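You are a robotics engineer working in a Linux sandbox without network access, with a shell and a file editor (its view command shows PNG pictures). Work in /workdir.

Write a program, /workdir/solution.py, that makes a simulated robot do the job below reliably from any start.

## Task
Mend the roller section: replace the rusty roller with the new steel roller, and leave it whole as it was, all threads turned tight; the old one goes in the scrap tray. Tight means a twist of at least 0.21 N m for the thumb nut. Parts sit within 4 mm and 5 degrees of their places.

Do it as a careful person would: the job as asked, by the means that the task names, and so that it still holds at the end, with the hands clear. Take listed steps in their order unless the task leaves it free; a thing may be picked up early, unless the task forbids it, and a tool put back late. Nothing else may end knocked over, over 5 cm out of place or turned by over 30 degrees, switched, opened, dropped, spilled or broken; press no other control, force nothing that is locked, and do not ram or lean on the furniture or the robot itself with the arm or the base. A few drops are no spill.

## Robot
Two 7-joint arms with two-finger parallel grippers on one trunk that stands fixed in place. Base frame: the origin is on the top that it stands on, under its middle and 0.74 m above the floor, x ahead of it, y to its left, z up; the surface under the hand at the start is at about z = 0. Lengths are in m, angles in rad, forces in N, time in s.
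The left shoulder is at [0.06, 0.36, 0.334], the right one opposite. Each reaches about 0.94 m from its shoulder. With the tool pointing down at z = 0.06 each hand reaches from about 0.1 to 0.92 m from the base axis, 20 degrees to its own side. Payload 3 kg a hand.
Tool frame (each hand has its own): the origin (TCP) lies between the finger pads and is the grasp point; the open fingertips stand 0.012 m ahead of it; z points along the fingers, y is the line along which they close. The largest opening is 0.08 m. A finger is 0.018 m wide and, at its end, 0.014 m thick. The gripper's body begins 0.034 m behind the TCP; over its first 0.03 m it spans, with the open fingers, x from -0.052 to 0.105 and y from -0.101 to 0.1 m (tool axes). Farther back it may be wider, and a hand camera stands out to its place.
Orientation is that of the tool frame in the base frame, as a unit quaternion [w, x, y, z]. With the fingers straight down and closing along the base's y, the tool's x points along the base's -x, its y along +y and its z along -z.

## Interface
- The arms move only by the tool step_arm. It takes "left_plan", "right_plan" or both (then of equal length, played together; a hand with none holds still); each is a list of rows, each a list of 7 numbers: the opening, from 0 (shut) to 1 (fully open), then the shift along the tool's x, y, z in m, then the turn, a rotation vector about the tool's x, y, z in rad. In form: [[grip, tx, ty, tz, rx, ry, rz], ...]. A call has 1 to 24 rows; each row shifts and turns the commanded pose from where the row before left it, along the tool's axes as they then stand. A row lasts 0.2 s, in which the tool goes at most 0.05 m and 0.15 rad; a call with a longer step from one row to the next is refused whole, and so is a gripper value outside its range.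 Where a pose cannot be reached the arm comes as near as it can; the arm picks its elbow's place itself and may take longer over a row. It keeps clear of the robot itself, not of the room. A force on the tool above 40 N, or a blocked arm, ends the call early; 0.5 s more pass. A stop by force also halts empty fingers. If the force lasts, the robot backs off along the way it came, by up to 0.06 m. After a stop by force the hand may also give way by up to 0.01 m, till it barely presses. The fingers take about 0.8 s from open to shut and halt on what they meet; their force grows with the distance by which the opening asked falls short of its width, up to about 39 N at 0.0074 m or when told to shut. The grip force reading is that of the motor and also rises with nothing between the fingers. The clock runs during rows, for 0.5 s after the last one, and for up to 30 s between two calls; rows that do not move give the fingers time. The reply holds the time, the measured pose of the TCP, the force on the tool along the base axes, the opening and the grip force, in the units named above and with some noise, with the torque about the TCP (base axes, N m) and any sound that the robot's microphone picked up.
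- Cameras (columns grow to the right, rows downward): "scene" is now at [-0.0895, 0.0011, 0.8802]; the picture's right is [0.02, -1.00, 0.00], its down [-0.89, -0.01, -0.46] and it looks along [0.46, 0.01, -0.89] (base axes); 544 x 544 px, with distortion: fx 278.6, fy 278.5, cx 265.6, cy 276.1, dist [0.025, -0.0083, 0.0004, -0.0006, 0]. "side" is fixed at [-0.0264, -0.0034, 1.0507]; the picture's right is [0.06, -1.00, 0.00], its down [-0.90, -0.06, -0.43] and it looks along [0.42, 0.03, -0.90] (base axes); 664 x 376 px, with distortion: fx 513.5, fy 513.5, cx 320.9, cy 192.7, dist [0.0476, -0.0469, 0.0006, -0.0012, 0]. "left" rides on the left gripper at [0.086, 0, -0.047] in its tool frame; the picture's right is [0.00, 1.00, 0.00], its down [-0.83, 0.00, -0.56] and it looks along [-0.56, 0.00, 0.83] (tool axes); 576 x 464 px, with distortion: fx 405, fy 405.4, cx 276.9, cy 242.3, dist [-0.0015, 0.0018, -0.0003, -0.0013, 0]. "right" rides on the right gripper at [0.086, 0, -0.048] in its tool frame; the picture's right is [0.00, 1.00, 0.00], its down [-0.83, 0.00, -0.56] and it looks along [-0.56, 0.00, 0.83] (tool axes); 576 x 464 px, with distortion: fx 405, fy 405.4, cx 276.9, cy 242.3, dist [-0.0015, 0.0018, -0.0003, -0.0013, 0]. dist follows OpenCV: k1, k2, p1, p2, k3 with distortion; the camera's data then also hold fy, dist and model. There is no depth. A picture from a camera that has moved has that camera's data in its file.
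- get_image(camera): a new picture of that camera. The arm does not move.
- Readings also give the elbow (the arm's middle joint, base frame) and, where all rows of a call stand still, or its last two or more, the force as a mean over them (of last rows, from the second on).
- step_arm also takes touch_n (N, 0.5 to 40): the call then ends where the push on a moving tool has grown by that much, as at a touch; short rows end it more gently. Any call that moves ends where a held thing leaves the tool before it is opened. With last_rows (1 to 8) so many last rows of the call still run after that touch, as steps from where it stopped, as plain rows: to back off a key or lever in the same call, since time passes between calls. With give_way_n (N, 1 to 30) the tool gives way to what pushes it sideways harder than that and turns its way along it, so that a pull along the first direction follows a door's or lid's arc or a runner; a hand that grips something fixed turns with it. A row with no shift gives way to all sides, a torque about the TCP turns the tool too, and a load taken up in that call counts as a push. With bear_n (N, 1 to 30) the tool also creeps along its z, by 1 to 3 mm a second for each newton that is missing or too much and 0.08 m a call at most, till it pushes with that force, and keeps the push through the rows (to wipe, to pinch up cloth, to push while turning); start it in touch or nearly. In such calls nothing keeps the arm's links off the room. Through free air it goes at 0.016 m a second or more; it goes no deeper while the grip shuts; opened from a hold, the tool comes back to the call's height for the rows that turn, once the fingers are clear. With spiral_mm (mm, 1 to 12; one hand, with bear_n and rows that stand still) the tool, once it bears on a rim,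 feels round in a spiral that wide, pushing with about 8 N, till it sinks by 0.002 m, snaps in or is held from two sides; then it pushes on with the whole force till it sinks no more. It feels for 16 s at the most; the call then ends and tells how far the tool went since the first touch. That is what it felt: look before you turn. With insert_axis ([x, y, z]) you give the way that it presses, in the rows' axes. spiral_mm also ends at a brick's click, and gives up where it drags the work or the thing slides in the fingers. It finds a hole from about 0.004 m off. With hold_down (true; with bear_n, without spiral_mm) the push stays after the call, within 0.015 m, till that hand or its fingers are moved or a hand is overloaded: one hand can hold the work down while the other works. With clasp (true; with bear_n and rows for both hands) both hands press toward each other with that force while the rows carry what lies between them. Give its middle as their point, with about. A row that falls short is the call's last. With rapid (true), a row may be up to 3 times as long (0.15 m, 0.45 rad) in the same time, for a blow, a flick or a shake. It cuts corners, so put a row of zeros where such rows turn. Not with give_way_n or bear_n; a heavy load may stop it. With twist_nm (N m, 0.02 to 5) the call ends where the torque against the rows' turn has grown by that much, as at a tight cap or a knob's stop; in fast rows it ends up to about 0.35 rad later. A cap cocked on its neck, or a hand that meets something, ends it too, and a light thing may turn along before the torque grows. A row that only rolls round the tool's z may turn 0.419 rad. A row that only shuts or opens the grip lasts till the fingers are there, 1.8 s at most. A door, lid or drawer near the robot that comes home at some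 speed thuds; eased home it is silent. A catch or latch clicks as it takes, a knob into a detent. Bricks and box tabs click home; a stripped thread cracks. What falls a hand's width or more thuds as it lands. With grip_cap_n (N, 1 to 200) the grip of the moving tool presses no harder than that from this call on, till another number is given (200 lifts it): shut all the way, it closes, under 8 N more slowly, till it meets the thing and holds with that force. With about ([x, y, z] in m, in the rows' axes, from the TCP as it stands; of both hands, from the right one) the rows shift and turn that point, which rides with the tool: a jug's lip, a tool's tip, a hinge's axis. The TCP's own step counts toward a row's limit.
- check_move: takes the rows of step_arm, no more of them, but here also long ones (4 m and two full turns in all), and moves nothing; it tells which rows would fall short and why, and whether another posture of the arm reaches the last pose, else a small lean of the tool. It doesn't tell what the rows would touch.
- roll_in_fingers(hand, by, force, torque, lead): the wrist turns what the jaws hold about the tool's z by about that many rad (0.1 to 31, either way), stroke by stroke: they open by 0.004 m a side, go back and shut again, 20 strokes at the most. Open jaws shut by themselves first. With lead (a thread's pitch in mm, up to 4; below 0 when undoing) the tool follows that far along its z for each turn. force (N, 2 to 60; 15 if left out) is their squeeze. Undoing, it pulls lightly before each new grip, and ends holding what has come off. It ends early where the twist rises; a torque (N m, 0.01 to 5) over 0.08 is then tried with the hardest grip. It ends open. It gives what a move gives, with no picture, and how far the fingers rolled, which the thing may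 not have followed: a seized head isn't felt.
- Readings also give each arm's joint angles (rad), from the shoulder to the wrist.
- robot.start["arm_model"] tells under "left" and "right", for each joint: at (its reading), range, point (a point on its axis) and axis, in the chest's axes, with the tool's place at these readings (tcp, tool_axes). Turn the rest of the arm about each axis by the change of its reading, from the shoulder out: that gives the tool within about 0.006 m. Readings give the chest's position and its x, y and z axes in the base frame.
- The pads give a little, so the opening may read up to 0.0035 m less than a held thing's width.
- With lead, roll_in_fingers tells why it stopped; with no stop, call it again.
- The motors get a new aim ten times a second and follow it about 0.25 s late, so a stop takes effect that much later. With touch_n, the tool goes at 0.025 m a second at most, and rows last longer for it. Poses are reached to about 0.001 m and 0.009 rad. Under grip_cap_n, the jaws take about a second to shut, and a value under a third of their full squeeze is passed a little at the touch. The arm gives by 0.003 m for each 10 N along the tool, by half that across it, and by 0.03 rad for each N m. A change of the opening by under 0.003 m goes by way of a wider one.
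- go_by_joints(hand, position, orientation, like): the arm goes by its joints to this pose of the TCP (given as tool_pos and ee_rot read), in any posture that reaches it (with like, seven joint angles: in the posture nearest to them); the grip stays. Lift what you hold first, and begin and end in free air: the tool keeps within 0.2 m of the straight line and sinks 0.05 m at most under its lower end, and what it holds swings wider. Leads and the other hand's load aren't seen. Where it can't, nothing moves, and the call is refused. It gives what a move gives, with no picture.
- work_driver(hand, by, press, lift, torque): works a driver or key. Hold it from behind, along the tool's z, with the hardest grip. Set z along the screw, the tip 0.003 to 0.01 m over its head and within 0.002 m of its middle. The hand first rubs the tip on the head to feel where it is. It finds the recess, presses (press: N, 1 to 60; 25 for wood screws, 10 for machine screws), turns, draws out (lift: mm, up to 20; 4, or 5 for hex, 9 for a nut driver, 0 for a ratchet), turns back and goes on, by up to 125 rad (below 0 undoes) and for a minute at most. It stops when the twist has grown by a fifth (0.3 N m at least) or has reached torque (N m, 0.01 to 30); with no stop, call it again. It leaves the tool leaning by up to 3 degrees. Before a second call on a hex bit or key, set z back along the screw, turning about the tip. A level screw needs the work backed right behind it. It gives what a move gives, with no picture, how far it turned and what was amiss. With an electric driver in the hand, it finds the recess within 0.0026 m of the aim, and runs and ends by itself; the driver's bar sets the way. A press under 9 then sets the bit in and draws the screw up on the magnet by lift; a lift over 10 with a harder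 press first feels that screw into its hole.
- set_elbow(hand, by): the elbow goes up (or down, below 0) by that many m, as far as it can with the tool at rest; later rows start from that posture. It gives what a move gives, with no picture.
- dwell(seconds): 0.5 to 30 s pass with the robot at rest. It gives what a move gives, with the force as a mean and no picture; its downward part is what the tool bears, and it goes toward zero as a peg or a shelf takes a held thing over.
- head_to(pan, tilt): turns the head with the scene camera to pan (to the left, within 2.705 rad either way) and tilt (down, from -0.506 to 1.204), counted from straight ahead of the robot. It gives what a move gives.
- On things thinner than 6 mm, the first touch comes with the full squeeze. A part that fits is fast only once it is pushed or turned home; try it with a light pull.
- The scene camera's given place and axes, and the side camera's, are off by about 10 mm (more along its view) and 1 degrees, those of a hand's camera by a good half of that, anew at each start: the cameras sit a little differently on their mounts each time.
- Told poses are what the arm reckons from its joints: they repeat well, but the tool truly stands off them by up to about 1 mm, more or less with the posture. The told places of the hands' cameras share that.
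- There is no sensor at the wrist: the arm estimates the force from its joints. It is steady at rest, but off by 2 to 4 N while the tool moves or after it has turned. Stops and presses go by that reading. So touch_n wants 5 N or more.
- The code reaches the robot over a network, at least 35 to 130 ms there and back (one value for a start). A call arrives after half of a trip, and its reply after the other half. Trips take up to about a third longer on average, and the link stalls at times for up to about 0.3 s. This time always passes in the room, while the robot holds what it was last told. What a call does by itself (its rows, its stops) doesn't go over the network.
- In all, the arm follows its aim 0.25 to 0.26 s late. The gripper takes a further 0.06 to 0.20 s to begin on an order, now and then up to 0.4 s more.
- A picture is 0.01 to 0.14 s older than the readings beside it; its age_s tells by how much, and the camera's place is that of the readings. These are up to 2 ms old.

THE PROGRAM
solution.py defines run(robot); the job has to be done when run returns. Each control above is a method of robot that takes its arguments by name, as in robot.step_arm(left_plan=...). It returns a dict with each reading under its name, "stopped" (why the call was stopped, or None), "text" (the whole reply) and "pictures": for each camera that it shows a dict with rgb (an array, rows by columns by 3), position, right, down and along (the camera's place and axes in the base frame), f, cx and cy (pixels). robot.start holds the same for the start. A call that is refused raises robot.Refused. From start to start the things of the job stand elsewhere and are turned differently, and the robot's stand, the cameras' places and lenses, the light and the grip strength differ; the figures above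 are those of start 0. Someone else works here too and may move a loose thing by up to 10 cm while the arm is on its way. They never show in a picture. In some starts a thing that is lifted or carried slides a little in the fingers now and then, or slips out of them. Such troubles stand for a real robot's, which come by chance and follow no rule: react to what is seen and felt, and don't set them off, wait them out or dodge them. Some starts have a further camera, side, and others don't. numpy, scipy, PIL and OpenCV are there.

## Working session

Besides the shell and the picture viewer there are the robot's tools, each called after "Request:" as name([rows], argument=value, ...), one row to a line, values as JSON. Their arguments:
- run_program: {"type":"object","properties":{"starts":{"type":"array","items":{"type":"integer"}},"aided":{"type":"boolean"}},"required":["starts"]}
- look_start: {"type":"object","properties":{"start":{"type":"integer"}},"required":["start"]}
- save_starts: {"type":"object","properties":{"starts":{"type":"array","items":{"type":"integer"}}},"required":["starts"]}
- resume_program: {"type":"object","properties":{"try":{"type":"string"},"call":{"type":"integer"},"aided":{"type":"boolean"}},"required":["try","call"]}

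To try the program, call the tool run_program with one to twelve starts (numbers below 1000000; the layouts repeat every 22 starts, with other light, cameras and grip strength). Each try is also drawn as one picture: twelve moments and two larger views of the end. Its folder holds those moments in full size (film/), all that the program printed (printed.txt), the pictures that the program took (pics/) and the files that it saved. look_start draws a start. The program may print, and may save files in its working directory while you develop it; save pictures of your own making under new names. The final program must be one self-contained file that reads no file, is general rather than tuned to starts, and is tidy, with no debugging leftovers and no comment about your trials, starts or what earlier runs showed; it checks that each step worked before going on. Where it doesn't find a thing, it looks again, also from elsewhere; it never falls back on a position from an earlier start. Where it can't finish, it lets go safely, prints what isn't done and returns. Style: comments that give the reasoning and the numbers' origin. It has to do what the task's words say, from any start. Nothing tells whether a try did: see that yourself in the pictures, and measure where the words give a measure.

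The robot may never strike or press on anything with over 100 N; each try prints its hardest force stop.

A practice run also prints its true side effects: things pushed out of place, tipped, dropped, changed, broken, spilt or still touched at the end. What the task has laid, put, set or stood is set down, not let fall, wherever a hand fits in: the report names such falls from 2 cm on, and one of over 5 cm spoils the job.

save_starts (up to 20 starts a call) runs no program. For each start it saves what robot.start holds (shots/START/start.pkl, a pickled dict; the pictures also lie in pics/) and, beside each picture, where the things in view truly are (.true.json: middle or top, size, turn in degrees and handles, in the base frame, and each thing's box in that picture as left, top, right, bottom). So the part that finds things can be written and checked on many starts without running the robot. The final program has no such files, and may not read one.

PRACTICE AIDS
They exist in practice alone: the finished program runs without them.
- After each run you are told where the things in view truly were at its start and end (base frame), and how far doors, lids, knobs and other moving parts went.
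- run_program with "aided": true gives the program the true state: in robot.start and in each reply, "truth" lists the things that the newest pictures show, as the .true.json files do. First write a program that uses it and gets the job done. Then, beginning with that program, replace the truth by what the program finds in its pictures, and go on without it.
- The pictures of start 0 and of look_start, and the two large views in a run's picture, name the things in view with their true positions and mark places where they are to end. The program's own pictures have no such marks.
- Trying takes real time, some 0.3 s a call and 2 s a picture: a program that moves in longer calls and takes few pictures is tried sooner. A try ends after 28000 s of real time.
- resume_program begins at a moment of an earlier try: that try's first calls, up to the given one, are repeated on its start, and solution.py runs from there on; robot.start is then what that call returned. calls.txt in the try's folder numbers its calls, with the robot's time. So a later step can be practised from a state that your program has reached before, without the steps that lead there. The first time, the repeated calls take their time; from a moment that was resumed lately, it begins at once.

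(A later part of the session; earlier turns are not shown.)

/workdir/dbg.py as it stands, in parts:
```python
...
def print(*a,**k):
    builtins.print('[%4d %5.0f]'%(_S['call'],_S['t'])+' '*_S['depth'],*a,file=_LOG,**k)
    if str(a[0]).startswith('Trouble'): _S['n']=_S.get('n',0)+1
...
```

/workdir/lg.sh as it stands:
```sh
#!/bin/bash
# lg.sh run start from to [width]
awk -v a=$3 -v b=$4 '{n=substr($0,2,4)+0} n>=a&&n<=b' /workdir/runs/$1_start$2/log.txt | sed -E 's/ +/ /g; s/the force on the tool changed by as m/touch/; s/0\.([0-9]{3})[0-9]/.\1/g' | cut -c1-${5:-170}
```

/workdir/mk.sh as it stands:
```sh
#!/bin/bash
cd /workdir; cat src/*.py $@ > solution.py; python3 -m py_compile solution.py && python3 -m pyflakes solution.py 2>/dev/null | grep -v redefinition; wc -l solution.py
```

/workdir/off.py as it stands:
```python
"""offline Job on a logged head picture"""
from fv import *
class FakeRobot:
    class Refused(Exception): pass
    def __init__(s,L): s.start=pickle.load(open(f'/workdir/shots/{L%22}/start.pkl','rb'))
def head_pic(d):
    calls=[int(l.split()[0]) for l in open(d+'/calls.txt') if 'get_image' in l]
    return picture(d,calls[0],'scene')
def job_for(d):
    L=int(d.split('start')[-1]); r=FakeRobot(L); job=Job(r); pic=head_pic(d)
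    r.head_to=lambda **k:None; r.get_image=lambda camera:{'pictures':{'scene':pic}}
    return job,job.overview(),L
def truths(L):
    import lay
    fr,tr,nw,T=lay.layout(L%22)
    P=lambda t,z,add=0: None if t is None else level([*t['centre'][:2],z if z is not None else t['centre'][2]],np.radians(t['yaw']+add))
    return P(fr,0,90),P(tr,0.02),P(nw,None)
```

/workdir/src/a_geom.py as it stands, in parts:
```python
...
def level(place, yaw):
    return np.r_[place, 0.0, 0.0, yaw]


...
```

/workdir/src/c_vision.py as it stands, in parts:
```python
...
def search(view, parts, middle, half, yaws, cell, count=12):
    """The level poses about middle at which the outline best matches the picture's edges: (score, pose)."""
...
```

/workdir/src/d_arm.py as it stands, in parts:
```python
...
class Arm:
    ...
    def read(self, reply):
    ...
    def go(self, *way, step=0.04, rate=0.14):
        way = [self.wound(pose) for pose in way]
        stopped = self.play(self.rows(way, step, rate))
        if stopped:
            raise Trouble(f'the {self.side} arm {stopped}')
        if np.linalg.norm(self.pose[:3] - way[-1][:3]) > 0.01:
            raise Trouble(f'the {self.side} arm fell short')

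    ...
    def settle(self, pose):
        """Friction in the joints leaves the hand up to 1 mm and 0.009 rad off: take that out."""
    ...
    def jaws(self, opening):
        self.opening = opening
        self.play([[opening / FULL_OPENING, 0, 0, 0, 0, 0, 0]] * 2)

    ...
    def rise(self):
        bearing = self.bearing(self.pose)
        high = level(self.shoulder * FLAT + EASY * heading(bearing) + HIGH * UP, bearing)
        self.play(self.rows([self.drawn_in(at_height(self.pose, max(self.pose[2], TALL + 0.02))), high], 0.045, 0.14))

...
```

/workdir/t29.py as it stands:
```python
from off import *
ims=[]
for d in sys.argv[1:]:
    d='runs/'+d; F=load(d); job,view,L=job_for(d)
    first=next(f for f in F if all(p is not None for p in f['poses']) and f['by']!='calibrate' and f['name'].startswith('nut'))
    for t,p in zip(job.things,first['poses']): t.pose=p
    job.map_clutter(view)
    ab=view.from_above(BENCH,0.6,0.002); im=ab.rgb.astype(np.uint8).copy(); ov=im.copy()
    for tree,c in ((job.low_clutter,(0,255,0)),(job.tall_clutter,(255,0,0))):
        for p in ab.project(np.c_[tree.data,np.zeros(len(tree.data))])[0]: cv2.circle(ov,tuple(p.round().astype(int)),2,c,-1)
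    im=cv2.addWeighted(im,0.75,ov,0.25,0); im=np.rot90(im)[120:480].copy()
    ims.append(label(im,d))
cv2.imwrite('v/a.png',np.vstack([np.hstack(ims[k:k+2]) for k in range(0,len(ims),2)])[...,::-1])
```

View /workdir/v/a.png

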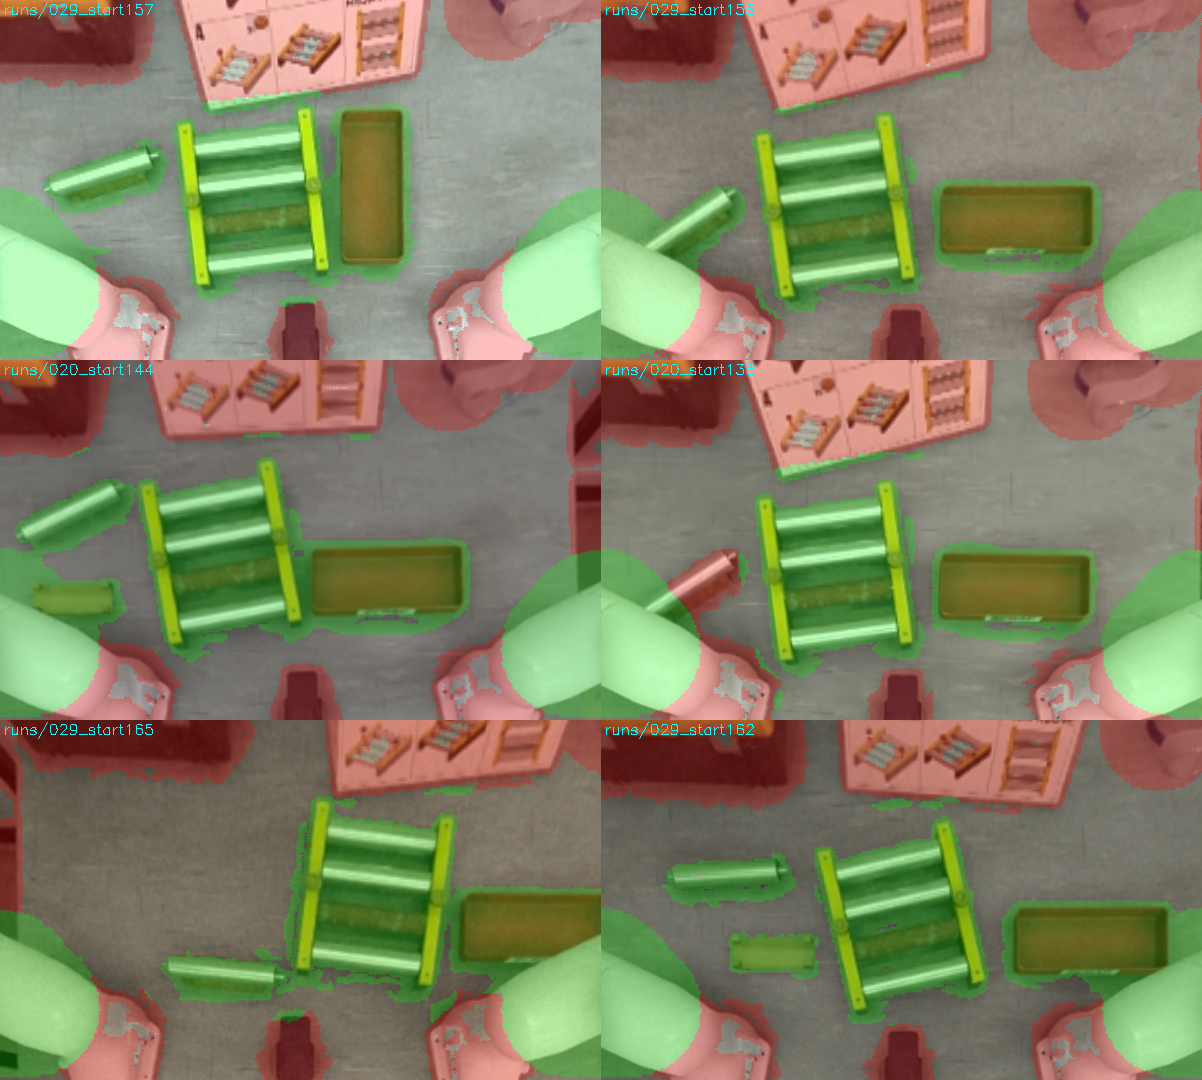

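Request:
run_program(starts=[179,180,181,182,183,185,186,188], aided=true)

```text
start 179: the program ran to its end; ended at 1326 s after 573 calls; force stops 0; side effects: none; picture: runs/030_start179/film.png
truly, at the start (base frame, m): roller section frame middle [0.285, 0.085, 0.039], turned -84.0 degrees; steel roller middle [0.173, 0.074, 0.045], turned -84.0 degrees; steel roller middle [0.357, 0.388, 0.028], turned -74.0 degrees; steel roller middle [0.322, 0.089, 0.045], turned -84.0 degrees; steel roller middle [0.397, 0.096, 0.045], turned -84.0 degrees; yellow keeper bar middle [0.273, 0.199, 0.057], turned -84.0 degrees; yellow keeper bar middle [0.296, -0.028, 0.057], turned -84.0 degrees; thumb nut middle [0.273, 0.199, 0.072], turned -84.0 degrees; thumb nut middle [0.296, -0.028, 0.072], turned -84.0 degrees; rusty roller middle [0.248, 0.081, 0.045], turned -84.0 degrees; scrap tray top [0.313, -0.144, 0.004], turned 0.0 degrees; tool box lid middle [0.689, 0.52, 0.167], turned to -0.0 degrees (shut 0.0, open 105.0); leaflet middle [0.616, -0.015, 0.133], turned -81.0 degrees; roller cradle middle [0.357, 0.388, 0.01], turned -74.0 degrees; tool box middle [0.69, 0.52, 0.062], turned -92.0 degrees
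truly, at the end (base frame, m): roller section frame middle [0.285, 0.085, 0.039], turned -84.0 degrees; steel roller middle [0.173, 0.074, 0.045], turned -84.0 degrees; steel roller middle [0.248, 0.083, 0.045], turned -84.0 degrees; steel roller middle [0.322, 0.089, 0.045], turned -84.0 degrees; steel roller middle [0.396, 0.096, 0.045], turned -84.0 degrees; yellow keeper bar middle [0.273, 0.199, 0.057], turned -84.0 degrees; yellow keeper bar middle [0.296, -0.028, 0.057], turned -84.0 degrees; thumb nut middle [0.273, 0.198, 0.072], turned -111.0 degrees; thumb nut middle [0.296, -0.028, 0.072], turned -82.0 degrees; rusty roller middle [0.313, -0.144, 0.024], turned 180.0 degrees; scrap tray top [0.313, -0.144, 0.004], turned 0.0 degrees
truly, parts that move: tool box lid turns from 0 (shut) to 105 (open) degrees: -0 at the start, -0 to -0 on the way, -0 at the end
[ 573  1326] END cpu 44

start 180: the program ran to its end; ended at 1280 s after 587 calls; force stops 0; side effects: none; picture: runs/030_start180/film.png
truly, at the start (base frame, m): roller section frame middle [0.276, 0.13, 0.039], turned -81.0 degrees; steel roller middle [0.165, 0.113, 0.045], turned -81.0 degrees; steel roller middle [0.256, 0.428, 0.028], turned -56.0 degrees; steel roller middle [0.313, 0.136, 0.045], turned -81.0 degrees; steel roller middle [0.387, 0.147, 0.045], turned -81.0 degrees; yellow keeper bar middle [0.259, 0.243, 0.057], turned -81.0 degrees; yellow keeper bar middle [0.293, 0.017, 0.057], turned -81.0 degrees; thumb nut middle [0.259, 0.243, 0.072], turned -81.0 degrees; thumb nut middle [0.293, 0.017, 0.072], turned -81.0 degrees; rusty roller middle [0.239, 0.124, 0.045], turned -81.0 degrees; scrap tray top [0.265, -0.215, 0.004], turned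 -90.0 degrees; tool box lid middle [0.689, 0.57, 0.167], turned to -0.0 degrees (shut 0.0, open 105.0); leaflet middle [0.64, 0.072, 0.133], turned -74.0 degrees; tool box middle [0.69, 0.57, 0.062], turned -92.0 degrees; roller cradle middle [0.256, 0.428, 0.01], turned -56.0 degrees; scrap tray middle [0.265, -0.215, 0.02], turned -90.0 degrees
truly, at the end (base frame, m): roller section frame middle [0.276, 0.13, 0.039], turned -81.0 degrees; steel roller middle [0.165, 0.113, 0.045], turned -81.0 degrees; steel roller middle [0.239, 0.125, 0.045], turned -81.0 degrees; steel roller middle [0.313, 0.136, 0.045], turned -81.0 degrees; steel roller middle [0.387, 0.147, 0.045], turned -81.0 degrees; yellow keeper bar middle [0.259, 0.243, 0.057], turned -81.0 degrees; yellow keeper bar middle [0.293, 0.018, 0.057], turned -81.0 degrees; thumb nut middle [0.259, 0.243, 0.072], turned 19.0 degrees; thumb nut middle [0.293, 0.017, 0.072], turned -151.0 degrees; rusty roller middle [0.265, -0.214, 0.024], turned -90.0 degrees; scrap tray top [0.265, -0.215, 0.004], turned -90.0 degrees
truly, parts that move: tool box lid turns from 0 (shut) to 105 (open) degrees: -0 at the start, -0 to -0 on the way, -0 at the end
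[ 354   636] Trouble: the right arm stopped in row 8 (right hand): the held thing left the tool; the commanded
[ 587  1280] END cpu 62

start 181: the program ran to its end; ended at 616 s after 319 calls; force stops 3, the hardest at 40 N; side effects: none; picture: runs/030_start181/film.png
truly, at the start (base frame, m): roller section frame middle [0.385, 0.057, 0.039], turned -102.0 degrees; steel roller middle [0.275, 0.079, 0.045], turned -102.0 degrees; steel roller middle [0.32, 0.354, 0.028], turned -66.0 degrees; steel roller middle [0.422, 0.049, 0.045], turned -102.0 degrees; steel roller middle [0.496, 0.034, 0.045], turned -102.0 degrees; yellow keeper bar middle [0.408, 0.169, 0.057], turned -102.0 degrees; yellow keeper bar middle [0.363, -0.055, 0.057], turned -102.0 degrees; thumb nut middle [0.408, 0.169, 0.072], turned -102.0 degrees; thumb nut middle [0.363, -0.055, 0.072], turned -102.0 degrees; rusty roller middle [0.349, 0.064, 0.045], turned -102.0 degrees; scrap tray top [0.265, -0.265, 0.004], turned -90.0 degrees; leaflet middle [0.687, -0.035, 0.133], turned -90.0 degrees; roller cradle middle [0.32, 0.354, 0.01], turned -66.0 degrees; tool box lid middle [0.689, 0.52, 0.167], turned to -0.0 degrees (shut 0.0, open 105.0); safety goggles middle [0.68, -0.47, 0.037], turned -65.0 degrees; tool box middle [0.69, 0.52, 0.062], turned -92.0 degrees
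truly, at the end (base frame, m): roller section frame middle [0.38, 0.052, 0.039], turned -100.0 degrees; steel roller middle [0.269, 0.069, 0.045], turned -100.0 degrees; steel roller middle [0.32, 0.354, 0.028], turned -66.0 degrees; steel roller middle [0.416, 0.043, 0.045], turned -100.0 degrees; steel roller middle [0.49, 0.03, 0.045], turned -100.0 degrees; yellow keeper bar middle [0.4, 0.165, 0.057], turned -100.0 degrees; yellow keeper bar middle [0.36, -0.06, 0.057], turned -100.0 degrees; thumb nut middle [0.4, 0.165, 0.072], turned -100.0 degrees; thumb nut middle [0.357, -0.061, 0.081], turned 88.0 degrees; rusty roller middle [0.343, 0.056, 0.045], turned -100.0 degrees; scrap tray top [0.265, -0.265, 0.004], turned -90.0 degrees; scrap tray middle [0.265, -0.265, 0.02], turned -90.0 degrees; leaflet middle [0.687, -0.035, 0.133], turned -90.0 degrees; roller cradle middle [0.32, 0.354, 0.01], turned -66.0 degrees
truly, parts that move: tool box lid turns from 0 (shut) to 105 (open) degrees: -0 at the start, -0 to -0 on the way, -0 at the end
[ 126   260] Trouble: the right arm stopped in row 1 (right hand): the held thing left the tool; the commanded
[ 170   343] Trouble: the right arm stopped in row 5 (right hand): the force on the tool passed its limit at 4
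[ 220   434] Trouble: the left arm stopped in row 10 (left hand): the force on the tool passed its limit at 40
[ 257   498] Trouble: the left arm stopped in row 10 (left hand): the force on the tool passed its limit at 40
[ 319   616] Trouble: the left arm stopped in row 1 (left hand): the held thing left the tool; the commanded p
[ 319   616] Not done: ABORT
[ 319   616] END cpu 39

start 182: the program ran to its end; ended at 1278 s after 557 calls; force stops 0; side effects: none; picture: runs/030_start182/film.png
truly, at the start (base frame, m): roller section frame middle [0.341, -0.013, 0.039], turned -89.0 degrees; steel roller middle [0.228, -0.015, 0.045], turned -89.0 degrees; steel roller middle [0.245, 0.268, 0.028], turned -69.0 degrees; steel roller middle [0.378, -0.012, 0.045], turned -89.0 degrees; steel roller middle [0.453, -0.011, 0.045], turned -89.0 degrees; yellow keeper bar middle [0.339, 0.101, 0.057], turned -89.0 degrees; yellow keeper bar middle [0.343, -0.127, 0.057], turned -89.0 degrees; thumb nut middle [0.339, 0.101, 0.072], turned -89.0 degrees; thumb nut middle [0.343, -0.127, 0.072], turned -89.0 degrees; rusty roller middle [0.303, -0.014, 0.045], turned -89.0 degrees; scrap tray top [0.265, -0.365, 0.004], turned -90.0 degrees; tool box lid middle [0.689, 0.42, 0.167], turned to -0.0 degrees (shut 0.0, open 105.0); tool box middle [0.69, 0.42, 0.062], turned -92.0 degrees; leaflet middle [0.623, -0.058, 0.133], turned -94.0 degrees; safety goggles middle [0.68, -0.57, 0.037], turned -65.0 degrees; scrap tray middle [0.265, -0.365, 0.02], turned -90.0 degrees
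truly, at the end (base frame, m): roller section frame middle [0.341, -0.013, 0.039], turned -89.0 degrees; steel roller middle [0.228, -0.015, 0.045], turned -89.0 degrees; steel roller middle [0.303, -0.014, 0.045], turned 91.0 degrees; steel roller middle [0.378, -0.012, 0.045], turned -89.0 degrees; steel roller middle [0.453, -0.011, 0.045], turned -89.0 degrees; yellow keeper bar middle [0.339, 0.1, 0.057], turned 91.0 degrees; yellow keeper bar middle [0.343, -0.127, 0.057], turned 91.0 degrees; thumb nut middle [0.338, 0.101, 0.072], turned -157.0 degrees; thumb nut middle [0.343, -0.127, 0.072], turned -173.0 degrees; rusty roller middle [0.266, -0.366, 0.024], turned -90.0 degrees; scrap tray top [0.265, -0.365, 0.004], turned -90.0 degrees
truly, parts that move: tool box lid turns from 0 (shut) to 105 (open) degrees: -0 at the start, -0 to -0 on the way, -0 at the end
[ 557  1278] END cpu 50

start 183: the program ran to its end; ended at 1321 s after 672 calls; force stops 0; side effects: none; picture: runs/030_start183/film.png
truly, at the start (base frame, m): roller section frame middle [0.266, -0.049, 0.039], turned -78.0 degrees; steel roller middle [0.156, -0.071, 0.045], turned -78.0 degrees; steel roller middle [0.331, 0.275, 0.028], turned -77.0 degrees; steel roller middle [0.303, -0.041, 0.045], turned -78.0 degrees; steel roller middle [0.377, -0.026, 0.045], turned -78.0 degrees; yellow keeper bar middle [0.243, 0.063, 0.057], turned -78.0 degrees; yellow keeper bar middle [0.289, -0.16, 0.057], turned -78.0 degrees; thumb nut middle [0.243, 0.063, 0.072], turned -78.0 degrees; thumb nut middle [0.289, -0.16, 0.072], turned -78.0 degrees; rusty roller middle [0.23, -0.056, 0.045], turned -78.0 degrees; scrap tray top [0.265, -0.365, 0.004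], turned -90.0 degrees; leaflet middle [0.63, -0.09, 0.133], turned -98.0 degrees; scrap tray middle [0.265, -0.365, 0.02], turned -90.0 degrees; safety goggles middle [0.68, -0.57, 0.037], turned -65.0 degrees; tool box lid middle [0.689, 0.42, 0.167], turned to -0.0 degrees (shut 0.0, open 105.0)
truly, at the end (base frame, m): roller section frame middle [0.266, -0.049, 0.039], turned -78.0 degrees; steel roller middle [0.156, -0.071, 0.045], turned -78.0 degrees; steel roller middle [0.23, -0.056, 0.045], turned 102.0 degrees; steel roller middle [0.303, -0.041, 0.045], turned -78.0 degrees; steel roller middle [0.376, -0.026, 0.045], turned -78.0 degrees; yellow keeper bar middle [0.243, 0.063, 0.057], turned -79.0 degrees; yellow keeper bar middle [0.29, -0.161, 0.057], turned -78.0 degrees; thumb nut middle [0.243, 0.063, 0.072], turned -176.0 degrees; thumb nut middle [0.289, -0.16, 0.072], turned -93.0 degrees; rusty roller middle [0.263, -0.367, 0.024], turned 90.0 degrees; scrap tray top [0.265, -0.365, 0.004], turned -90.0 degrees
truly, parts that move: tool box lid turns from 0 (shut) to 105 (open) degrees: -0 at the start, -0 to -0 on the way, -0 at the end
[ 672  1320] END cpu 53

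start 185: the program ran to its end; ended at 677 s after 300 calls; force stops 0; side effects: none; picture: runs/030_start185/film.png
truly, at the start (base frame, m): roller section frame middle [0.279, 0.081, 0.039], turned -86.0 degrees; steel roller middle [0.166, 0.073, 0.045], turned -86.0 degrees; steel roller middle [0.346, 0.383, 0.028], turned -76.0 degrees; steel roller middle [0.316, 0.084, 0.045], turned -86.0 degrees; steel roller middle [0.391, 0.089, 0.045], turned -86.0 degrees; yellow keeper bar middle [0.271, 0.195, 0.057], turned -86.0 degrees; yellow keeper bar middle [0.286, -0.033, 0.057], turned -86.0 degrees; thumb nut middle [0.271, 0.195, 0.072], turned -86.0 degrees; thumb nut middle [0.286, -0.033, 0.072], turned -86.0 degrees; rusty roller middle [0.241, 0.078, 0.045], turned -86.0 degrees; scrap tray top [0.265, -0.265, 0.004], turned -90.0 degrees; leaflet middle [0.601, -0.029, 0.133], turned -98.0 degrees; tool box lid middle [0.689, 0.52, 0.167], turned to -0.0 degrees (shut 0.0, open 105.0); tool box middle [0.69, 0.52, 0.062], turned -92.0 degrees; roller cradle middle [0.346, 0.383, 0.01], turned -76.0 degrees; scrap tray middle [0.265, -0.265, 0.02], turned -90.0 degrees
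truly, at the end (base frame, m): roller section frame middle [0.278, 0.081, 0.039], turned -86.0 degrees; steel roller middle [0.166, 0.073, 0.045], turned -86.0 degrees; steel roller middle [0.346, 0.383, 0.028], turned -76.0 degrees; steel roller middle [0.316, 0.084, 0.045], turned -86.0 degrees; steel roller middle [0.391, 0.089, 0.045], turned -86.0 degrees; yellow keeper bar middle [0.271, 0.195, 0.057], turned -86.0 degrees; yellow keeper bar middle [0.286, -0.033, 0.057], turned -86.0 degrees; thumb nut middle [0.22, 0.321, 0.008], turned -4.0 degrees; thumb nut middle [0.17, -0.137, 0.008], turned 18.0 degrees; rusty roller middle [0.241, 0.078, 0.045], turned -86.0 degrees; scrap tray top [0.265, -0.265, 0.004], turned -90.0 degrees; scrap tray middle [0.265, -0.265, 0.02], turned -90.0 degrees; leaflet middle [0.601, -0.029, 0.133], turned -98.0 degrees
truly, parts that move: tool box lid turns from 0 (shut) to 105 (open) degrees: -0 at the start, -0 to -0 on the way, -0 at the end
[ 199   432] Trouble: the left arm stopped in row 19 (left hand): the held thing left the tool; the commanded 
[ 216   470] Trouble: neither arm reaches the thumb nut.
[ 244   538] Trouble: neither arm reaches the thumb nut.
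[ 272   607] Trouble: neither arm reaches the thumb nut.
[ 300   677] Trouble: neither arm reaches the thumb nut.
[ 300   677] Not done: ABORT
[ 300   677] END cpu 41

start 186: the program ran to its end; ended at 1299 s after 581 calls; force stops 0; side effects: none; picture: runs/030_start186/film.png
truly, at the start (base frame, m): roller section frame middle [0.282, 0.038, 0.039], turned -90.0 degrees; steel roller middle [0.169, 0.039, 0.045], turned -90.0 degrees; steel roller middle [0.386, 0.326, 0.02], turned 97.0 degrees; steel roller middle [0.319, 0.038, 0.045], turned -90.0 degrees; steel roller middle [0.394, 0.037, 0.045], turned -90.0 degrees; yellow keeper bar middle [0.282, 0.152, 0.057], turned -90.0 degrees; yellow keeper bar middle [0.281, -0.076, 0.057], turned -90.0 degrees; thumb nut middle [0.282, 0.152, 0.072], turned -90.0 degrees; thumb nut middle [0.281, -0.076, 0.072], turned -90.0 degrees; rusty roller middle [0.244, 0.039, 0.045], turned -90.0 degrees; scrap tray top [0.265, -0.265, 0.004], turned -90.0 degrees; safety goggles middle [0.68, -0.47, 0.037], turned -65.0 degrees; tool box lid middle [0.689, 0.52, 0.167], turned to -0.0 degrees (shut 0.0, open 105.0); leaflet middle [0.657, 0.031, 0.133], turned -103.0 degrees; roller cradle middle [0.25, 0.36, 0.01], turned -90.0 degrees; tool box middle [0.69, 0.52, 0.062], turned -92.0 degrees
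truly, at the end (base frame, m): roller section frame middle [0.281, 0.038, 0.039], turned -90.0 degrees; steel roller middle [0.169, 0.039, 0.045], turned -90.0 degrees; steel roller middle [0.244, 0.038, 0.045], turned 90.0 degrees; steel roller middle [0.319, 0.038, 0.045], turned -90.0 degrees; steel roller middle [0.394, 0.037, 0.045], turned -90.0 degrees; yellow keeper bar middle [0.282, 0.153, 0.057], turned 90.0 degrees; yellow keeper bar middle [0.28, -0.076, 0.057], turned -90.0 degrees; thumb nut middle [0.282, 0.152, 0.072], turned 11.0 degrees; thumb nut middle [0.28, -0.076, 0.072], turned -95.0 degrees; rusty roller middle [0.265, -0.265, 0.024], turned 90.0 degrees; scrap tray top [0.265, -0.265, 0.004], turned -90.0 degrees
truly, parts that move: tool box lid turns from 0 (shut) to 105 (open) degrees: -0 at the start, -0 to -0 on the way, -0 at the end
[ 581  1299] END cpu 50

start 188: the program ran to its end; ended at 1434 s after 590 calls; force stops 0; side effects: none; picture: runs/030_start188/film.png
truly, at the start (base frame, m): roller section frame middle [0.311, 0.15, 0.039], turned -80.0 degrees; steel roller middle [0.2, 0.131, 0.045], turned -80.0 degrees; steel roller middle [0.422, 0.457, 0.02], turned 115.0 degrees; steel roller middle [0.348, 0.156, 0.045], turned -80.0 degrees; steel roller middle [0.422, 0.168, 0.045], turned -80.0 degrees; yellow keeper bar middle [0.292, 0.262, 0.057], turned -80.0 degrees; yellow keeper bar middle [0.33, 0.037, 0.057], turned -80.0 degrees; thumb nut middle [0.292, 0.262, 0.072], turned -80.0 degrees; thumb nut middle [0.33, 0.037, 0.072], turned -80.0 degrees; rusty roller middle [0.274, 0.143, 0.045], turned -80.0 degrees; scrap tray top [0.265, -0.165, 0.004], turned -90.0 degrees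; leaflet middle [0.681, 0.056, 0.133], turned -89.0 degrees; safety goggles middle [0.68, -0.37, 0.037], turned -65.0 degrees; roller cradle middle [0.25, 0.46, 0.01], turned -90.0 degrees; tool box lid middle [0.689, 0.62, 0.167], turned to -0.0 degrees (shut 0.0, open 105.0)
truly, at the end (base frame, m): roller section frame middle [0.311, 0.149, 0.039], turned -80.0 degrees; steel roller middle [0.2, 0.131, 0.045], turned -81.0 degrees; steel roller middle [0.274, 0.143, 0.045], turned -81.0 degrees; steel roller middle [0.348, 0.155, 0.045], turned -80.0 degrees; steel roller middle [0.422, 0.168, 0.045], turned -80.0 degrees; yellow keeper bar middle [0.292, 0.261, 0.057], turned 100.0 degrees; yellow keeper bar middle [0.33, 0.037, 0.057], turned 100.0 degrees; thumb nut middle [0.292, 0.261, 0.072], turned 150.0 degrees; thumb nut middle [0.33, 0.037, 0.072], turned -165.0 degrees; rusty roller middle [0.265, -0.164, 0.024], turned -90.0 degrees; scrap tray top [0.265, -0.165, 0.004], turned -90.0 degrees
truly, parts that move: tool box lid turns from 0 (shut) to 105 (open) degrees: -0 at the start, -0 to -0 on the way, -0 at the end
[ 415   757] Trouble: the keeper is no longer where it was.
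[ 590  1434] END cpu 65
```

```bash
cd /workdir; ./lg.sh 030 181 70 320 190 | grep -v unreach
```

```text
[ 78 169] measure new roller 0.60 [ .323 .361 .016 -0. .016 1.9884] d [ 6.2 4.6 -3.9 -0. 16.1 56.2] ERR [ 3.2 7.6 -11.9] -0.1 tilt 0 | 0:62/64 1:12/13 2:31/64 3:1/13 4:7/11 5:5/10
[ 78 169] best_fit new roller 0.89 [ .320 .354 .026 -0. 0. 2.0004] ERR [ 0.3 0.5 -1.2] 0.6 tilt 0
[ 78 169] take_off thumb nut right
[ 81 178] measure thumb nut 0.94 [ .362 -.054 .071 .003 .000 -.196] d [-0.4 -0.8 0. 3.4 -1.1 -0. ] ERR [-0.3 0.2 -0.1] 0.0 tilt 0 | 0:48/53 2:14/14
[ 84 181] measure thumb nut 0.83 [ .362 -.054 0.072 .005 .004 -.196] d [-0.1 0.2 0.1 2.3 4.2 0. ] ERR [-0.4 0.4 0. ] 0.0 tilt 0 | 0:42/57 2:15/15
[ 98 193] grasp thumb nut [ .362 -0.054 .081 .001 .001 1.3782] in [ 0. 0. -0.009 0. 0. 0. ] gap .029 F 37.8 q [ 0.9 0.2 -0.1 2.6 0. 0.3 -0.6]
[ 98 193] unscrew thumb nut right
[ 126 260] stop: the held thing left the tool; the com z .118 F [-0.2, 0.0, 1.1] grip 0.0 26.9
[ 126 260] Trouble: the right arm stopped in row 1 (right hand): the held thing left the tool; the commanded pose is now the measured one.
[ 126 260] recover right
[ 128 262] take_off thumb nut right
[ 132 269] measure thumb nut 0.00 [ .362 -.054 .007 0. 0. 3.9776] d [0. 0. 0. 0. 0. 0.] ERR [ 0.5 0.6 -71.5] 0.0 tilt 0 | 
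[ 132 269] best_fit thumb nut 0.41 [ .406 .009 .007 -.000 -.000 -0. ] ERR [ 44.6 64.2 -71.7] 0.0 tilt 0
[ 135 275] best_fit thumb nut 0.33 [ .292 -.125 0.01 -.000 -.000 0. ] ERR [-69.3 -70.1 -69. ] 0.0 tilt 0
[ 135 275] best_fit thumb nut 0.94 [ .358 -0.051 .072 .000 .000 -0. ] ERR [-3.6 4. -6.3] 0.0 tilt 0
[ 138 282] measure thumb nut 1.00 [ .362 -.054 .079 .004 -.001 -0. ] d [ 4.1 -3.5 7. 4.3 -2.7 -0. ] ERR [0.5 0.5 0.7] 0.0 tilt 0 | 0:54/54 2:14/14
[ 141 285] measure thumb nut 1.00 [ .362 -0.055 .079 .006 .001 -0. ] d [-0.1 -0.6 -0.5 2.1 3.3 -0. ] ERR [ 0.4 -0. 0.1] 0.0 tilt 0 | 0:57/57 2:15/15
[ 151 294] grasp thumb nut [ .362 -.054 .088 -.000 .002 1.3754] in [ 0. 0. -0.009 -0. 0. -0. ] gap .028 F 37.6 q [ 0.6 0.2 0.2 2.6 -0.1 0.3 -0.5]
[ 151 294] unscrew thumb nut right
[ 170 343] stop: the force on the tool passed its limi z .088 F [-2.6, -0.4, -0.1] grip .028 37.9
[ 170 343] Trouble: the right arm stopped in row 5 (right hand): the force on the tool passed its limit at 40 N (the readings are from after the stop); the commanded pose is now the measured
[ 170 343] recover right
[ 177 358] take_off thumb nut -
[ 184 372] measure thumb nut 0.95 [ .363 -.056 .079 -.000 .002 1.3747] d [ 1. -1.6 0.7 -0.3 2.2 -0. ] ERR [0.4 1.4 0.8] 0.0 tilt 0 | 0:51/53 2:13/14
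[ 187 376] measure thumb nut 0.91 [ .363 -.056 .079 -.006 .001 1.3747] d [ 0.3 -0.2 -0.5 -6.1 -1. -0. ] ERR [0.7 1.2 0.4] 0.0 tilt 0 | 0:49/57 2:15/15
[ 201 388] grasp thumb nut [ .363 -.057 .088 -.002 .001 -.196] in [ 0. -0. -0.009 -0. 0. 0. ] gap .028 F 37.7 q [ 1. 0.3 -0. 2.3 0. 0.5 0.7]
[ 201 388] unscrew thumb nut left
[ 220 434] stop: the force on the tool passed its limi z .088 F [2.3, -0.2, 0.6] grip 0.029 38.1
[ 220 434] Trouble: the left arm stopped in row 10 (left hand): the force on the tool passed its limit at 40 N (the readings are from after the stop); the commanded pose is now the measured 
[ 220 434] recover left
[ 222 436] take_off thumb nut left
[ 225 438] measure thumb nut 0.96 [ .362 -.057 .079 -.001 -.001 -.196] d [-0.9 -0.8 0.2 -1.5 -1.5 -0. ] ERR [0.8 1.4 0.6] 0.0 tilt 0 | 0:50/53 2:14/14
[ 228 441] measure thumb nut 0.90 [ .362 -0.058 .079 -0.002 -.005 -.196] d [ 0.1 -0.4 -0.4 -0.5 -3.6 0. ] ERR [0.9 1. 0.1] 0.0 tilt 0 | 0:51/58 2:14/15
[ 238 450] grasp thumb nut [ .362 -.058 .088 -.001 -.006 -.198] in [ 0. 0. -0.009 0. -0.005 -0. ] gap .028 F 38.1 q [ 0.9 0.3 0. 2.3 -0. 0.4 0.8]
[ 238 450] unscrew thumb nut left
[ 257 498] stop: the force on the tool passed its limi z .089 F [1.6, -0.4, 0.8] grip 0.029 37.8
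[ 257 498] Trouble: the left arm stopped in row 10 (left hand): the force on the tool passed its limit at 40 N (the readings are from after the stop); the commanded pose is now the measured 
[ 257 498] recover left
[ 264 512] take_off thumb nut -
[ 271 526] measure thumb nut 0.94 [ .361 -.058 .079 -0.001 -.005 -.196] d [-1.4 -0.2 0.1 -1. -0.8 -0. ] ERR [0.5 0.9 0.2] 0.0 tilt 0 | 0:48/53 2:14/14
[ 274 529] measure thumb nut 0.90 [ .361 -.058 0.079 -.002 -0.008 -.196] d [ 0.2 -0.3 -0.2 -1.7 -2. -0. ] ERR [0.8 0.6 0. ] 0.0 tilt 0 | 0:51/58 2:14/15
[ 288 542] grasp thumb nut [ .361 -.058 .088 .003 .006 -.198] in [ 0. 0. -0.009 0. -0.008 0. ] gap .028 F 37.9 q [ 1. 0.3 -0. 2.3 0. 0.5 0.7]
[ 288 542] unscrew thumb nut left
[ 319 616] stop: the held thing left the tool; the com z .117 F [-1.1, 0.8, 0.3] grip 0.0 24.0
[ 319 616] Trouble: the left arm stopped in row 1 (left hand): the held thing left the tool; the commanded pose is now the measured one.
[ 319 616] recover left
[ 319 616] Not done: ABORT
[ 319 616] END cpu 39
```

```bash
cd /workdir && ./lg.sh 030 185 185 250 150
```

```text
[ 196 420] park left
[ 196 420] free_spots thumb nut [ 0.115 -0.145 1.7438] room 0.067
[ 199 432] stop: the held thing left the tool; the com z .064 F [-4.0, -0.7, 0.5] grip 0.0 21.7
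[ 199 432] Trouble: the left arm stopped in row 19 (left hand): the held thing left the tool; the commanded pose is now the measured one.
[ 199 432] recover left
[ 201 435] take_off thumb nut left
[ 204 437] measure thumb nut 0.00 [ .134 -0.141 .007 0. 0. -4.2121] d [0. 0. 0. 0. 0. 0.] ERR [-35.2 -4. -0.5] 0.0 tilt 0 | 
[ 204 437] best_fit thumb nut 0.97 [ .170 -.136 .007 .003 -.000 -0. ] ERR [ 0.1 0.7 -0.5] 0.0 tilt 0
[ 216 470] measure thumb nut 0.90 [ .169 -0.137 .007 .004 -.001 -0. ] d [-0.7 -0.7 -0.4 0.3 -0.8 0. ] ERR [-0.6 -0. -0.9] 0.0 tilt 0 | 0:15/18 2:8/8
[ 216 470] Trouble: neither arm reaches the thumb nut.
[ 216 470] recover right
[ 223 487] take_off thumb nut -
[ 231 505] measure thumb nut 0.98 [ .170 -.136 .007 .008 -0.001 0. ] d [0.8 0.9 0.1 3.9 0.7 0. ] ERR [ 0.2 0.8 -0.8] 0.0 tilt 0 | 0:42/43 2:11/11
[ 244 538] measure thumb nut 0.90 [ .169 -.136 .007 .008 -.001 0. ] d [-0.5 -0.8 0.1 0.2 -0.6 0. ] ERR [-0.3 0.1 -0.7] 0.0 tilt 0 | 0:15/18 2:8/8
[ 244 538] Trouble: neither arm reaches the thumb nut.
[ 244 538] recover right
[ 246 540] take_off thumb nut right
```

```bash
cd /workdir && sed -n '118,128p;150,172p' runs/030_start181/calls.txt | cut -c1-220; ./lg.sh 030 180 340 375 | grep -v unreach; python3 t29.py 030_start185 030_start181; ls runs/030_start185/pics | tail -22 | tr '\n' ' '
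```

```text
118 244.6 s step_arm
119 245.4 s step_arm
120 248.9 s step_arm
121 252.2 s step_arm
122 253.0 s step_arm
123 256.3 s step_arm
124 257.7 s step_arm
125 259.2 s step_arm
126 259.9 s step_arm
127 261.1 s step_arm
128 261.8 s step_arm
150 292.8 s step_arm
151 293.9 s step_arm
152 296.0 s step_arm
153 299.9 s step_arm
154 300.6 s step_arm
155 304.2 s step_arm
156 308.1 s step_arm
157 308.9 s step_arm
158 312.5 s step_arm
159 315.9 s step_arm
160 316.6 s step_arm
161 320.1 s step_arm
162 324.0 s step_arm
163 324.7 s step_arm
164 328.1 s step_arm
165 331.8 s step_arm
166 332.6 s step_arm
167 336.1 s step_arm
168 340.0 s step_arm
169 340.7 s step_arm
170 342.6 s step_arm
171 343.8 s step_arm
172 344.9 s step_arm
[ 350 630] grasp new roller [ .282 .387 .033 -.004 -.000 2.1651] in [ 0.05 0. -0.005 0. 0.003 -0. ] gap .039 F 36.1 q [ 1.3 1.2 0. 1. -0. 1. -0.9]
[ 354 636] stop: the held thing left the tool; the com z .126 F [-1.2, -1.8, 1.0] grip 0.0 27.8
[ 354 636] Trouble: the right arm stopped in row 8 (right hand): the held thing left the tool; the commanded pose is now the measured one.
[ 354 636] recover right
[ 356 638] put_on new roller right
[ 359 640] measure new roller 0.20 [.273 .326 .019 0. .000 2.0698] d [ 0.6 0.4 -0.7 0. 0.5 3.2] ERR [ 19.3 -105.8 -8.7] -4.4 tilt 0 | 0:2/45 1:1/11 2:9/51 3:2/4 4:1/1 5:0
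[ 359 640] best_fit new roller 0.55 [ .261 .418 .024 -0. .001 2.1472] ERR [ 7.6 -13.5 -3.7] 0.0 tilt 0
[ 362 646] measure new roller 0.72 [ 0.254 .429 .027 -0. -.012 2.1448] d [ -7.5 10.9 2.8 -0. -14.3 -2.4] ERR [ 0. -2.6 -0.9] -0.1 tilt 0 | 0:56/59 1:9/11 2:59/62 3:0/16 5
[ 362 646] best_fit new roller 0.84 [ .252 .431 .026 -0. .001 2.1477] ERR [-1.7 -0.2 -1.6] 0.1 tilt 0
[ 365 654] measure new roller 0.97 [ .252 .432 .027 -0. .002 2.1486] d [ 0.3 0.5 1.2 -0. 1.2 0.9] ERR [-1.4 0.3 -0.4] 0.1 tilt 0 | 0:54/54 2:54/54 3:38/38 5:47/54
172_right.json 172_right.png 185_left.json 185_left.png 189_left.json 189_left.png 241_left.json 241_left.png 255_right.json 255_right.png 271_left.json 271_left.png 285_right.json 285_right.png 301_left.json 301_left.png 315_right.json 315_right.png 331_left.json 331_left.png 345_right.json 345_right.png 
```

View /workdir/runs/030_start185/film.png

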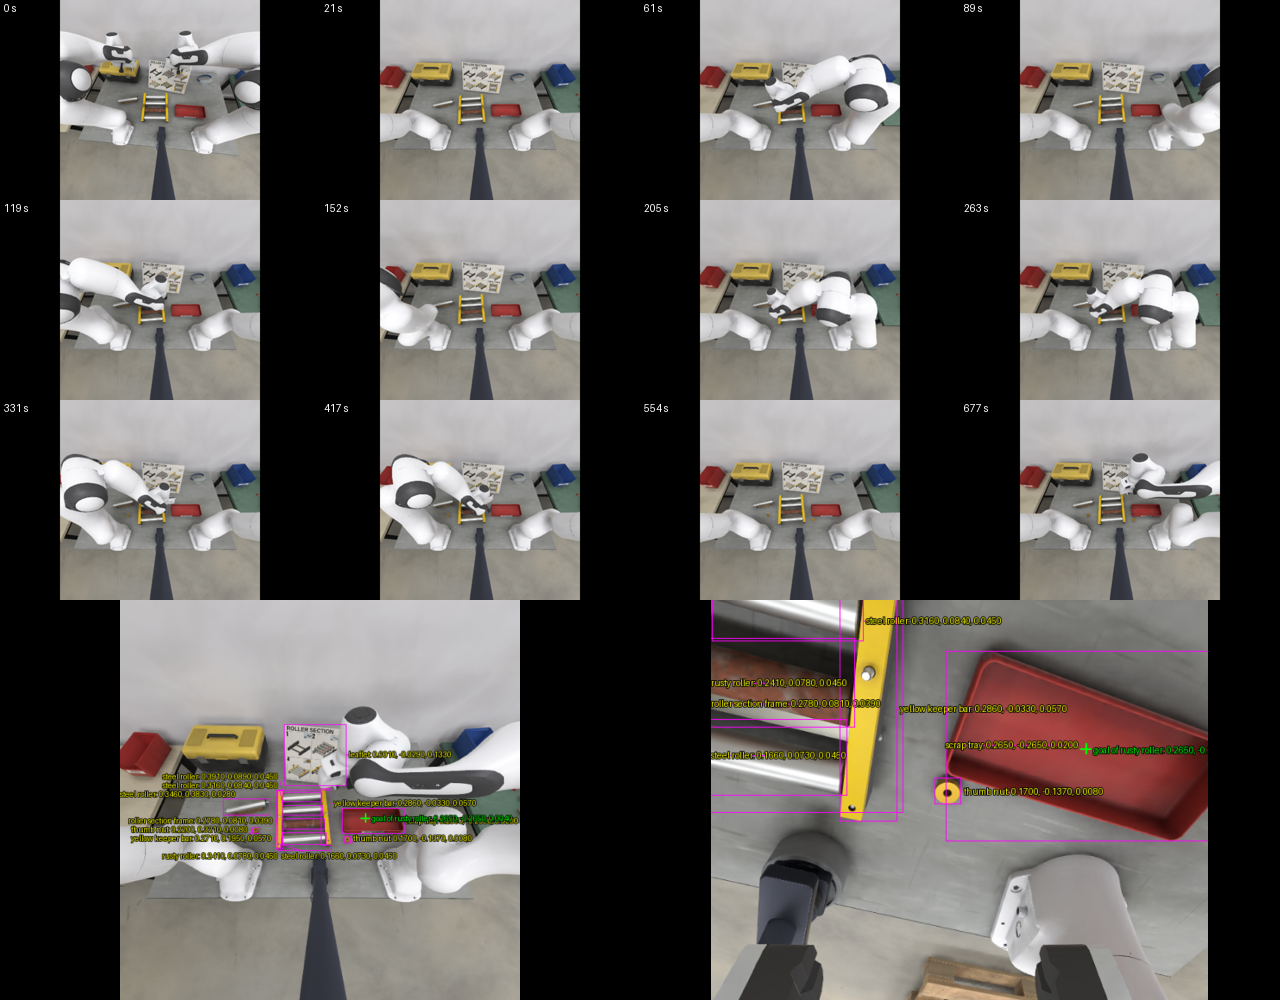

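```bash
cd /workdir && python3 - <<'E'
import glob,re
n=0;carr={}
for f in sorted(glob.glob('runs/*/log.txt')):
    L=open(f).read().split('\n'); last=None;t0=0
    if int(f[5:8]) in range(21,29): continue
    n+=1
    for l in L:
        m=re.match(r'\[ *(\d+) +(\d+)\] +grasp ([a-z ]+?) \[',l)
        if m: last=m.group(3);t0=int(m.group(2)); carr[last]=carr.get(last,0)+1
        if 'stop: the held thing' in l: print(f[5:-8],last,int(l[5:11])-t0,l[:12],re.search(r'z [\d.]+',l).group())
print(n,carr)
E
grep -h check_hold runs/0[23]*/log.txt | grep -E "keeper|nut" | awk '{print}' | sed -E 's/.*check_hold ([a-z ]+) (True|False) ([0-9.]+) \[ *([-0-9.]+) .*/\1 \4/' | sort | awk '{k=$1; a[k]=a[k]" "$NF} END{for(k in a) print k,a[k]}'
```

```text
41 {'thumb nut': 135, 'keeper': 97, 'rusty roller': 26, 'new roller': 34}
thumb  -4.1 -4.3 -4.4 -4.4 -4.5 -4.7 -4.7 -4.8 -4.8 -4.9 -4.9 -5.1 -5.1 -5.1 -5.2 -5.2 -5.5 -5.6 -5.6 -5.8 -5.8 -6. -6. -6.1 -6.4 -6.4 -6.6 -6.6
keeper  -5.8 -5.9 -6. -6. -6. -6.1 -6.1 -6.1 -6.2 -6.3 -6.4 -6.5 -6.5 -6.5 -6.5 -6.6 -6.6 -6.6 -6.6 -6.6 -6.6 -6.7 -6.7 -6.8 -6.8 -6.8 -6.9 -6.9 -6.9 -6.9 -6.9 -7. -7. -7. -7. -7. -7. -7. -7.1 -7.1 -7.1 -7.2 -7.2 -7.2 -7.2 -7.3 -7.4 -7.4 -7.4 -7.5 -7.5 -7.6 -7.6 -7.6 -7.6 -7.7 -7.7 -7.7 -7.8 -7.9 -7.9 -7.9 -8.3
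```

```bash
cd /workdir && python3 - <<'E'
import glob,re
for f in sorted(glob.glob('runs/*/log.txt')):
    L=open(f).read().split('\n'); last=None;t0=0
    if int(f[5:8]) in range(21,29): continue
    for l in L:
        m=re.match(r'\[ *(\d+) +(\d+)\] +grasp ([a-z ]+?) \[',l)
        if m: last=m.group(3);t0=int(m.group(2))
        if 'Trouble' in l and ('left the tool' in l or 'slipped' in l or 'not in the fingers' in l or 'sits badly' in l): print(f[5:-8],last,int(l[5:11])-t0,l[:12],l[13:90])
E
```

```text
016_start121 thumb nut 80 [ 219   410] Trouble: the left arm stopped in row 10 (left hand): the held thing left the 
016_start129 thumb nut 75 [ 218   434] Trouble: the part slipped out of the fingers.
020_start132 new roller 9 [ 330   620] Trouble: the new roller sits badly in the fingers.
020_start132 new roller 12 [ 334   623] Trouble: the new roller sits badly in the fingers.
020_start134 thumb nut 76 [ 201   453] Trouble: the part slipped out of the fingers.
020_start135 thumb nut 75 [ 196   435] Trouble: the part slipped out of the fingers.
020_start144 thumb nut 4 [ 574  1142] Trouble: the thumb nut is not in the fingers.
029_start154 thumb nut 86 [ 131   278] Trouble: the left arm stopped in row 22 (left hand): the held thing left the 
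029_start154 thumb nut 6 [ 571  1084] Trouble: the right arm stopped in row 13 (right hand): the held thing left th
029_start154 thumb nut 7 [ 592  1109] Trouble: the right arm stopped in row 19 (right hand): the held thing left th
029_start156 thumb nut 80 [ 203   432] Trouble: the part slipped out of the fingers.
029_start157 thumb nut 75 [ 124   264] Trouble: the right arm stopped in row 13 (right hand): the held thing left th
030_start180 new roller 6 [ 354   636] Trouble: the right arm stopped in row 8 (right hand): the held thing left the
030_start181 thumb nut 67 [ 126   260] Trouble: the right arm stopped in row 1 (right hand): the held thing left the
030_start181 thumb nut 74 [ 319   616] Trouble: the left arm stopped in row 1 (left hand): the held thing left the t
030_start185 thumb nut 91 [ 199   432] Trouble: the left arm stopped in row 19 (left hand): the held thing left the 
```

```bash
cd /workdir && cat > ex12.py <<'E'
import pickle
def run(robot):
    L,R=Arm(robot,'left'),Arm(robot,'right')
    for a in (L,R): a.rise()
    def goto(arm,place,axes):
        x,y,z,w=Rotation.from_matrix(axes).as_quat()
        arm.read(robot.go_by_joints(hand=arm.side,position=list(map(float,place)),orientation=[w,x,y,z]))
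    C=np.array([0.42,0.12,0.40])
    # right camera looks along +y, level, at height of the left body's underside
    look=np.array([-0.56,0,0.83]); look/=np.linalg.norm(look); right=np.array([0,1.,0]); down=np.cross(look,right)
    cam=np.c_[right,down,look]
    W=np.c_[[1.,0,0],[0,0,-1.],[0,1.,0]]
    axes=W@cam.T
    eye=C+[0,-0.33,0.034]
    L.go(level(C,0)); L.jaws(0.04)
    goto(R,eye-axes@[0.086,0,-0.048],axes)
    out=[]
    for yaw in (0,-np.pi/2,np.pi/2,-np.pi/4):
        L.go(level(C,yaw)); L.settle(level(C,yaw))
        out.append((L.pose.copy(),robot.get_image(camera='right')['pictures']['right']))
    pickle.dump(out,open('hand.pkl','wb'))
E
./mk.sh ex12.py
```

```text
1430 solution.py
```

Request:
run_program(starts=[0], aided=true)

```text
start 0: the program crashed; ended at 6 s after 5 calls; force stops 0; side effects: none; picture: runs/031_start0/film.png
truly, at the start (base frame, m): roller section frame middle [0.354, 0.014, 0.039], turned -80.0 degrees; steel roller middle [0.244, -0.006, 0.045], turned -80.0 degrees; steel roller middle [0.273, 0.345, 0.028], turned -71.0 degrees; steel roller middle [0.391, 0.021, 0.045], turned -80.0 degrees; steel roller middle [0.465, 0.034, 0.045], turned -80.0 degrees; yellow keeper bar middle [0.334, 0.127, 0.057], turned -80.0 degrees; yellow keeper bar middle [0.374, -0.098, 0.057], turned -80.0 degrees; thumb nut middle [0.334, 0.127, 0.072], turned -80.0 degrees; thumb nut middle [0.374, -0.098, 0.072], turned -80.0 degrees; rusty roller middle [0.317, 0.008, 0.045], turned -80.0 degrees; scrap tray top [0.265, -0.315, 0.004], turned -90.0 degrees; tool box lid middle [0.689, 0.47, 0.167], turned to -0.0 degrees (shut 0.0, open 105.0); leaflet middle [0.695, -0.045, 0.133], turned -91.0 degrees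; tool box middle [0.69, 0.47, 0.062], turned -92.0 degrees; scrap tray middle [0.265, -0.315, 0.02], turned -90.0 degrees; safety goggles middle [0.68, -0.52, 0.037], turned -65.0 degrees
truly, at the end (base frame, m): roller section frame middle [0.354, 0.014, 0.039], turned -80.0 degrees; steel roller middle [0.244, -0.006, 0.045], turned -80.0 degrees; steel roller middle [0.273, 0.345, 0.028], turned -71.0 degrees; steel roller middle [0.391, 0.021, 0.045], turned -80.0 degrees; steel roller middle [0.465, 0.034, 0.045], turned -80.0 degrees; yellow keeper bar middle [0.334, 0.127, 0.057], turned -80.0 degrees; yellow keeper bar middle [0.374, -0.098, 0.057], turned -80.0 degrees; thumb nut middle [0.334, 0.127, 0.072], turned -80.0 degrees; thumb nut middle [0.374, -0.098, 0.072], turned -80.0 degrees; rusty roller middle [0.317, 0.008, 0.045], turned -80.0 degrees; scrap tray top [0.265, -0.315, 0.004], turned -90.0 degrees; leaflet middle [0.695, -0.045, 0.133], turned -91.0 degrees
truly, parts that move: tool box lid turns from 0 (shut) to 105 (open) degrees: -0 at the start, -0 to -0 on the way, -0 at the end
Traceback (most recent call last):
  File "solution.py", line 1425, in run
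    goto(R,eye-axes@[0.086,0,-0.048],axes)
    ~~~~^^^^^^^^^^^^^^^^^^^^^^^^^^^^^^^^^^
  File "solution.py", line 1416, in goto
    arm.read(robot.go_by_joints(hand=arm.side,position=list(map(float,place)),orientation=[w,x,y,z]))
             ~~~~~~~~~~~~~~~~~~^^^^^^^^^^^^^^^^^^^^^^^^^^^^^^^^^^^^^^^^^^^^^^^^^^^^^^^^^^^^^^^^^^^^^
Refused: it found no way there; nothing moved
```

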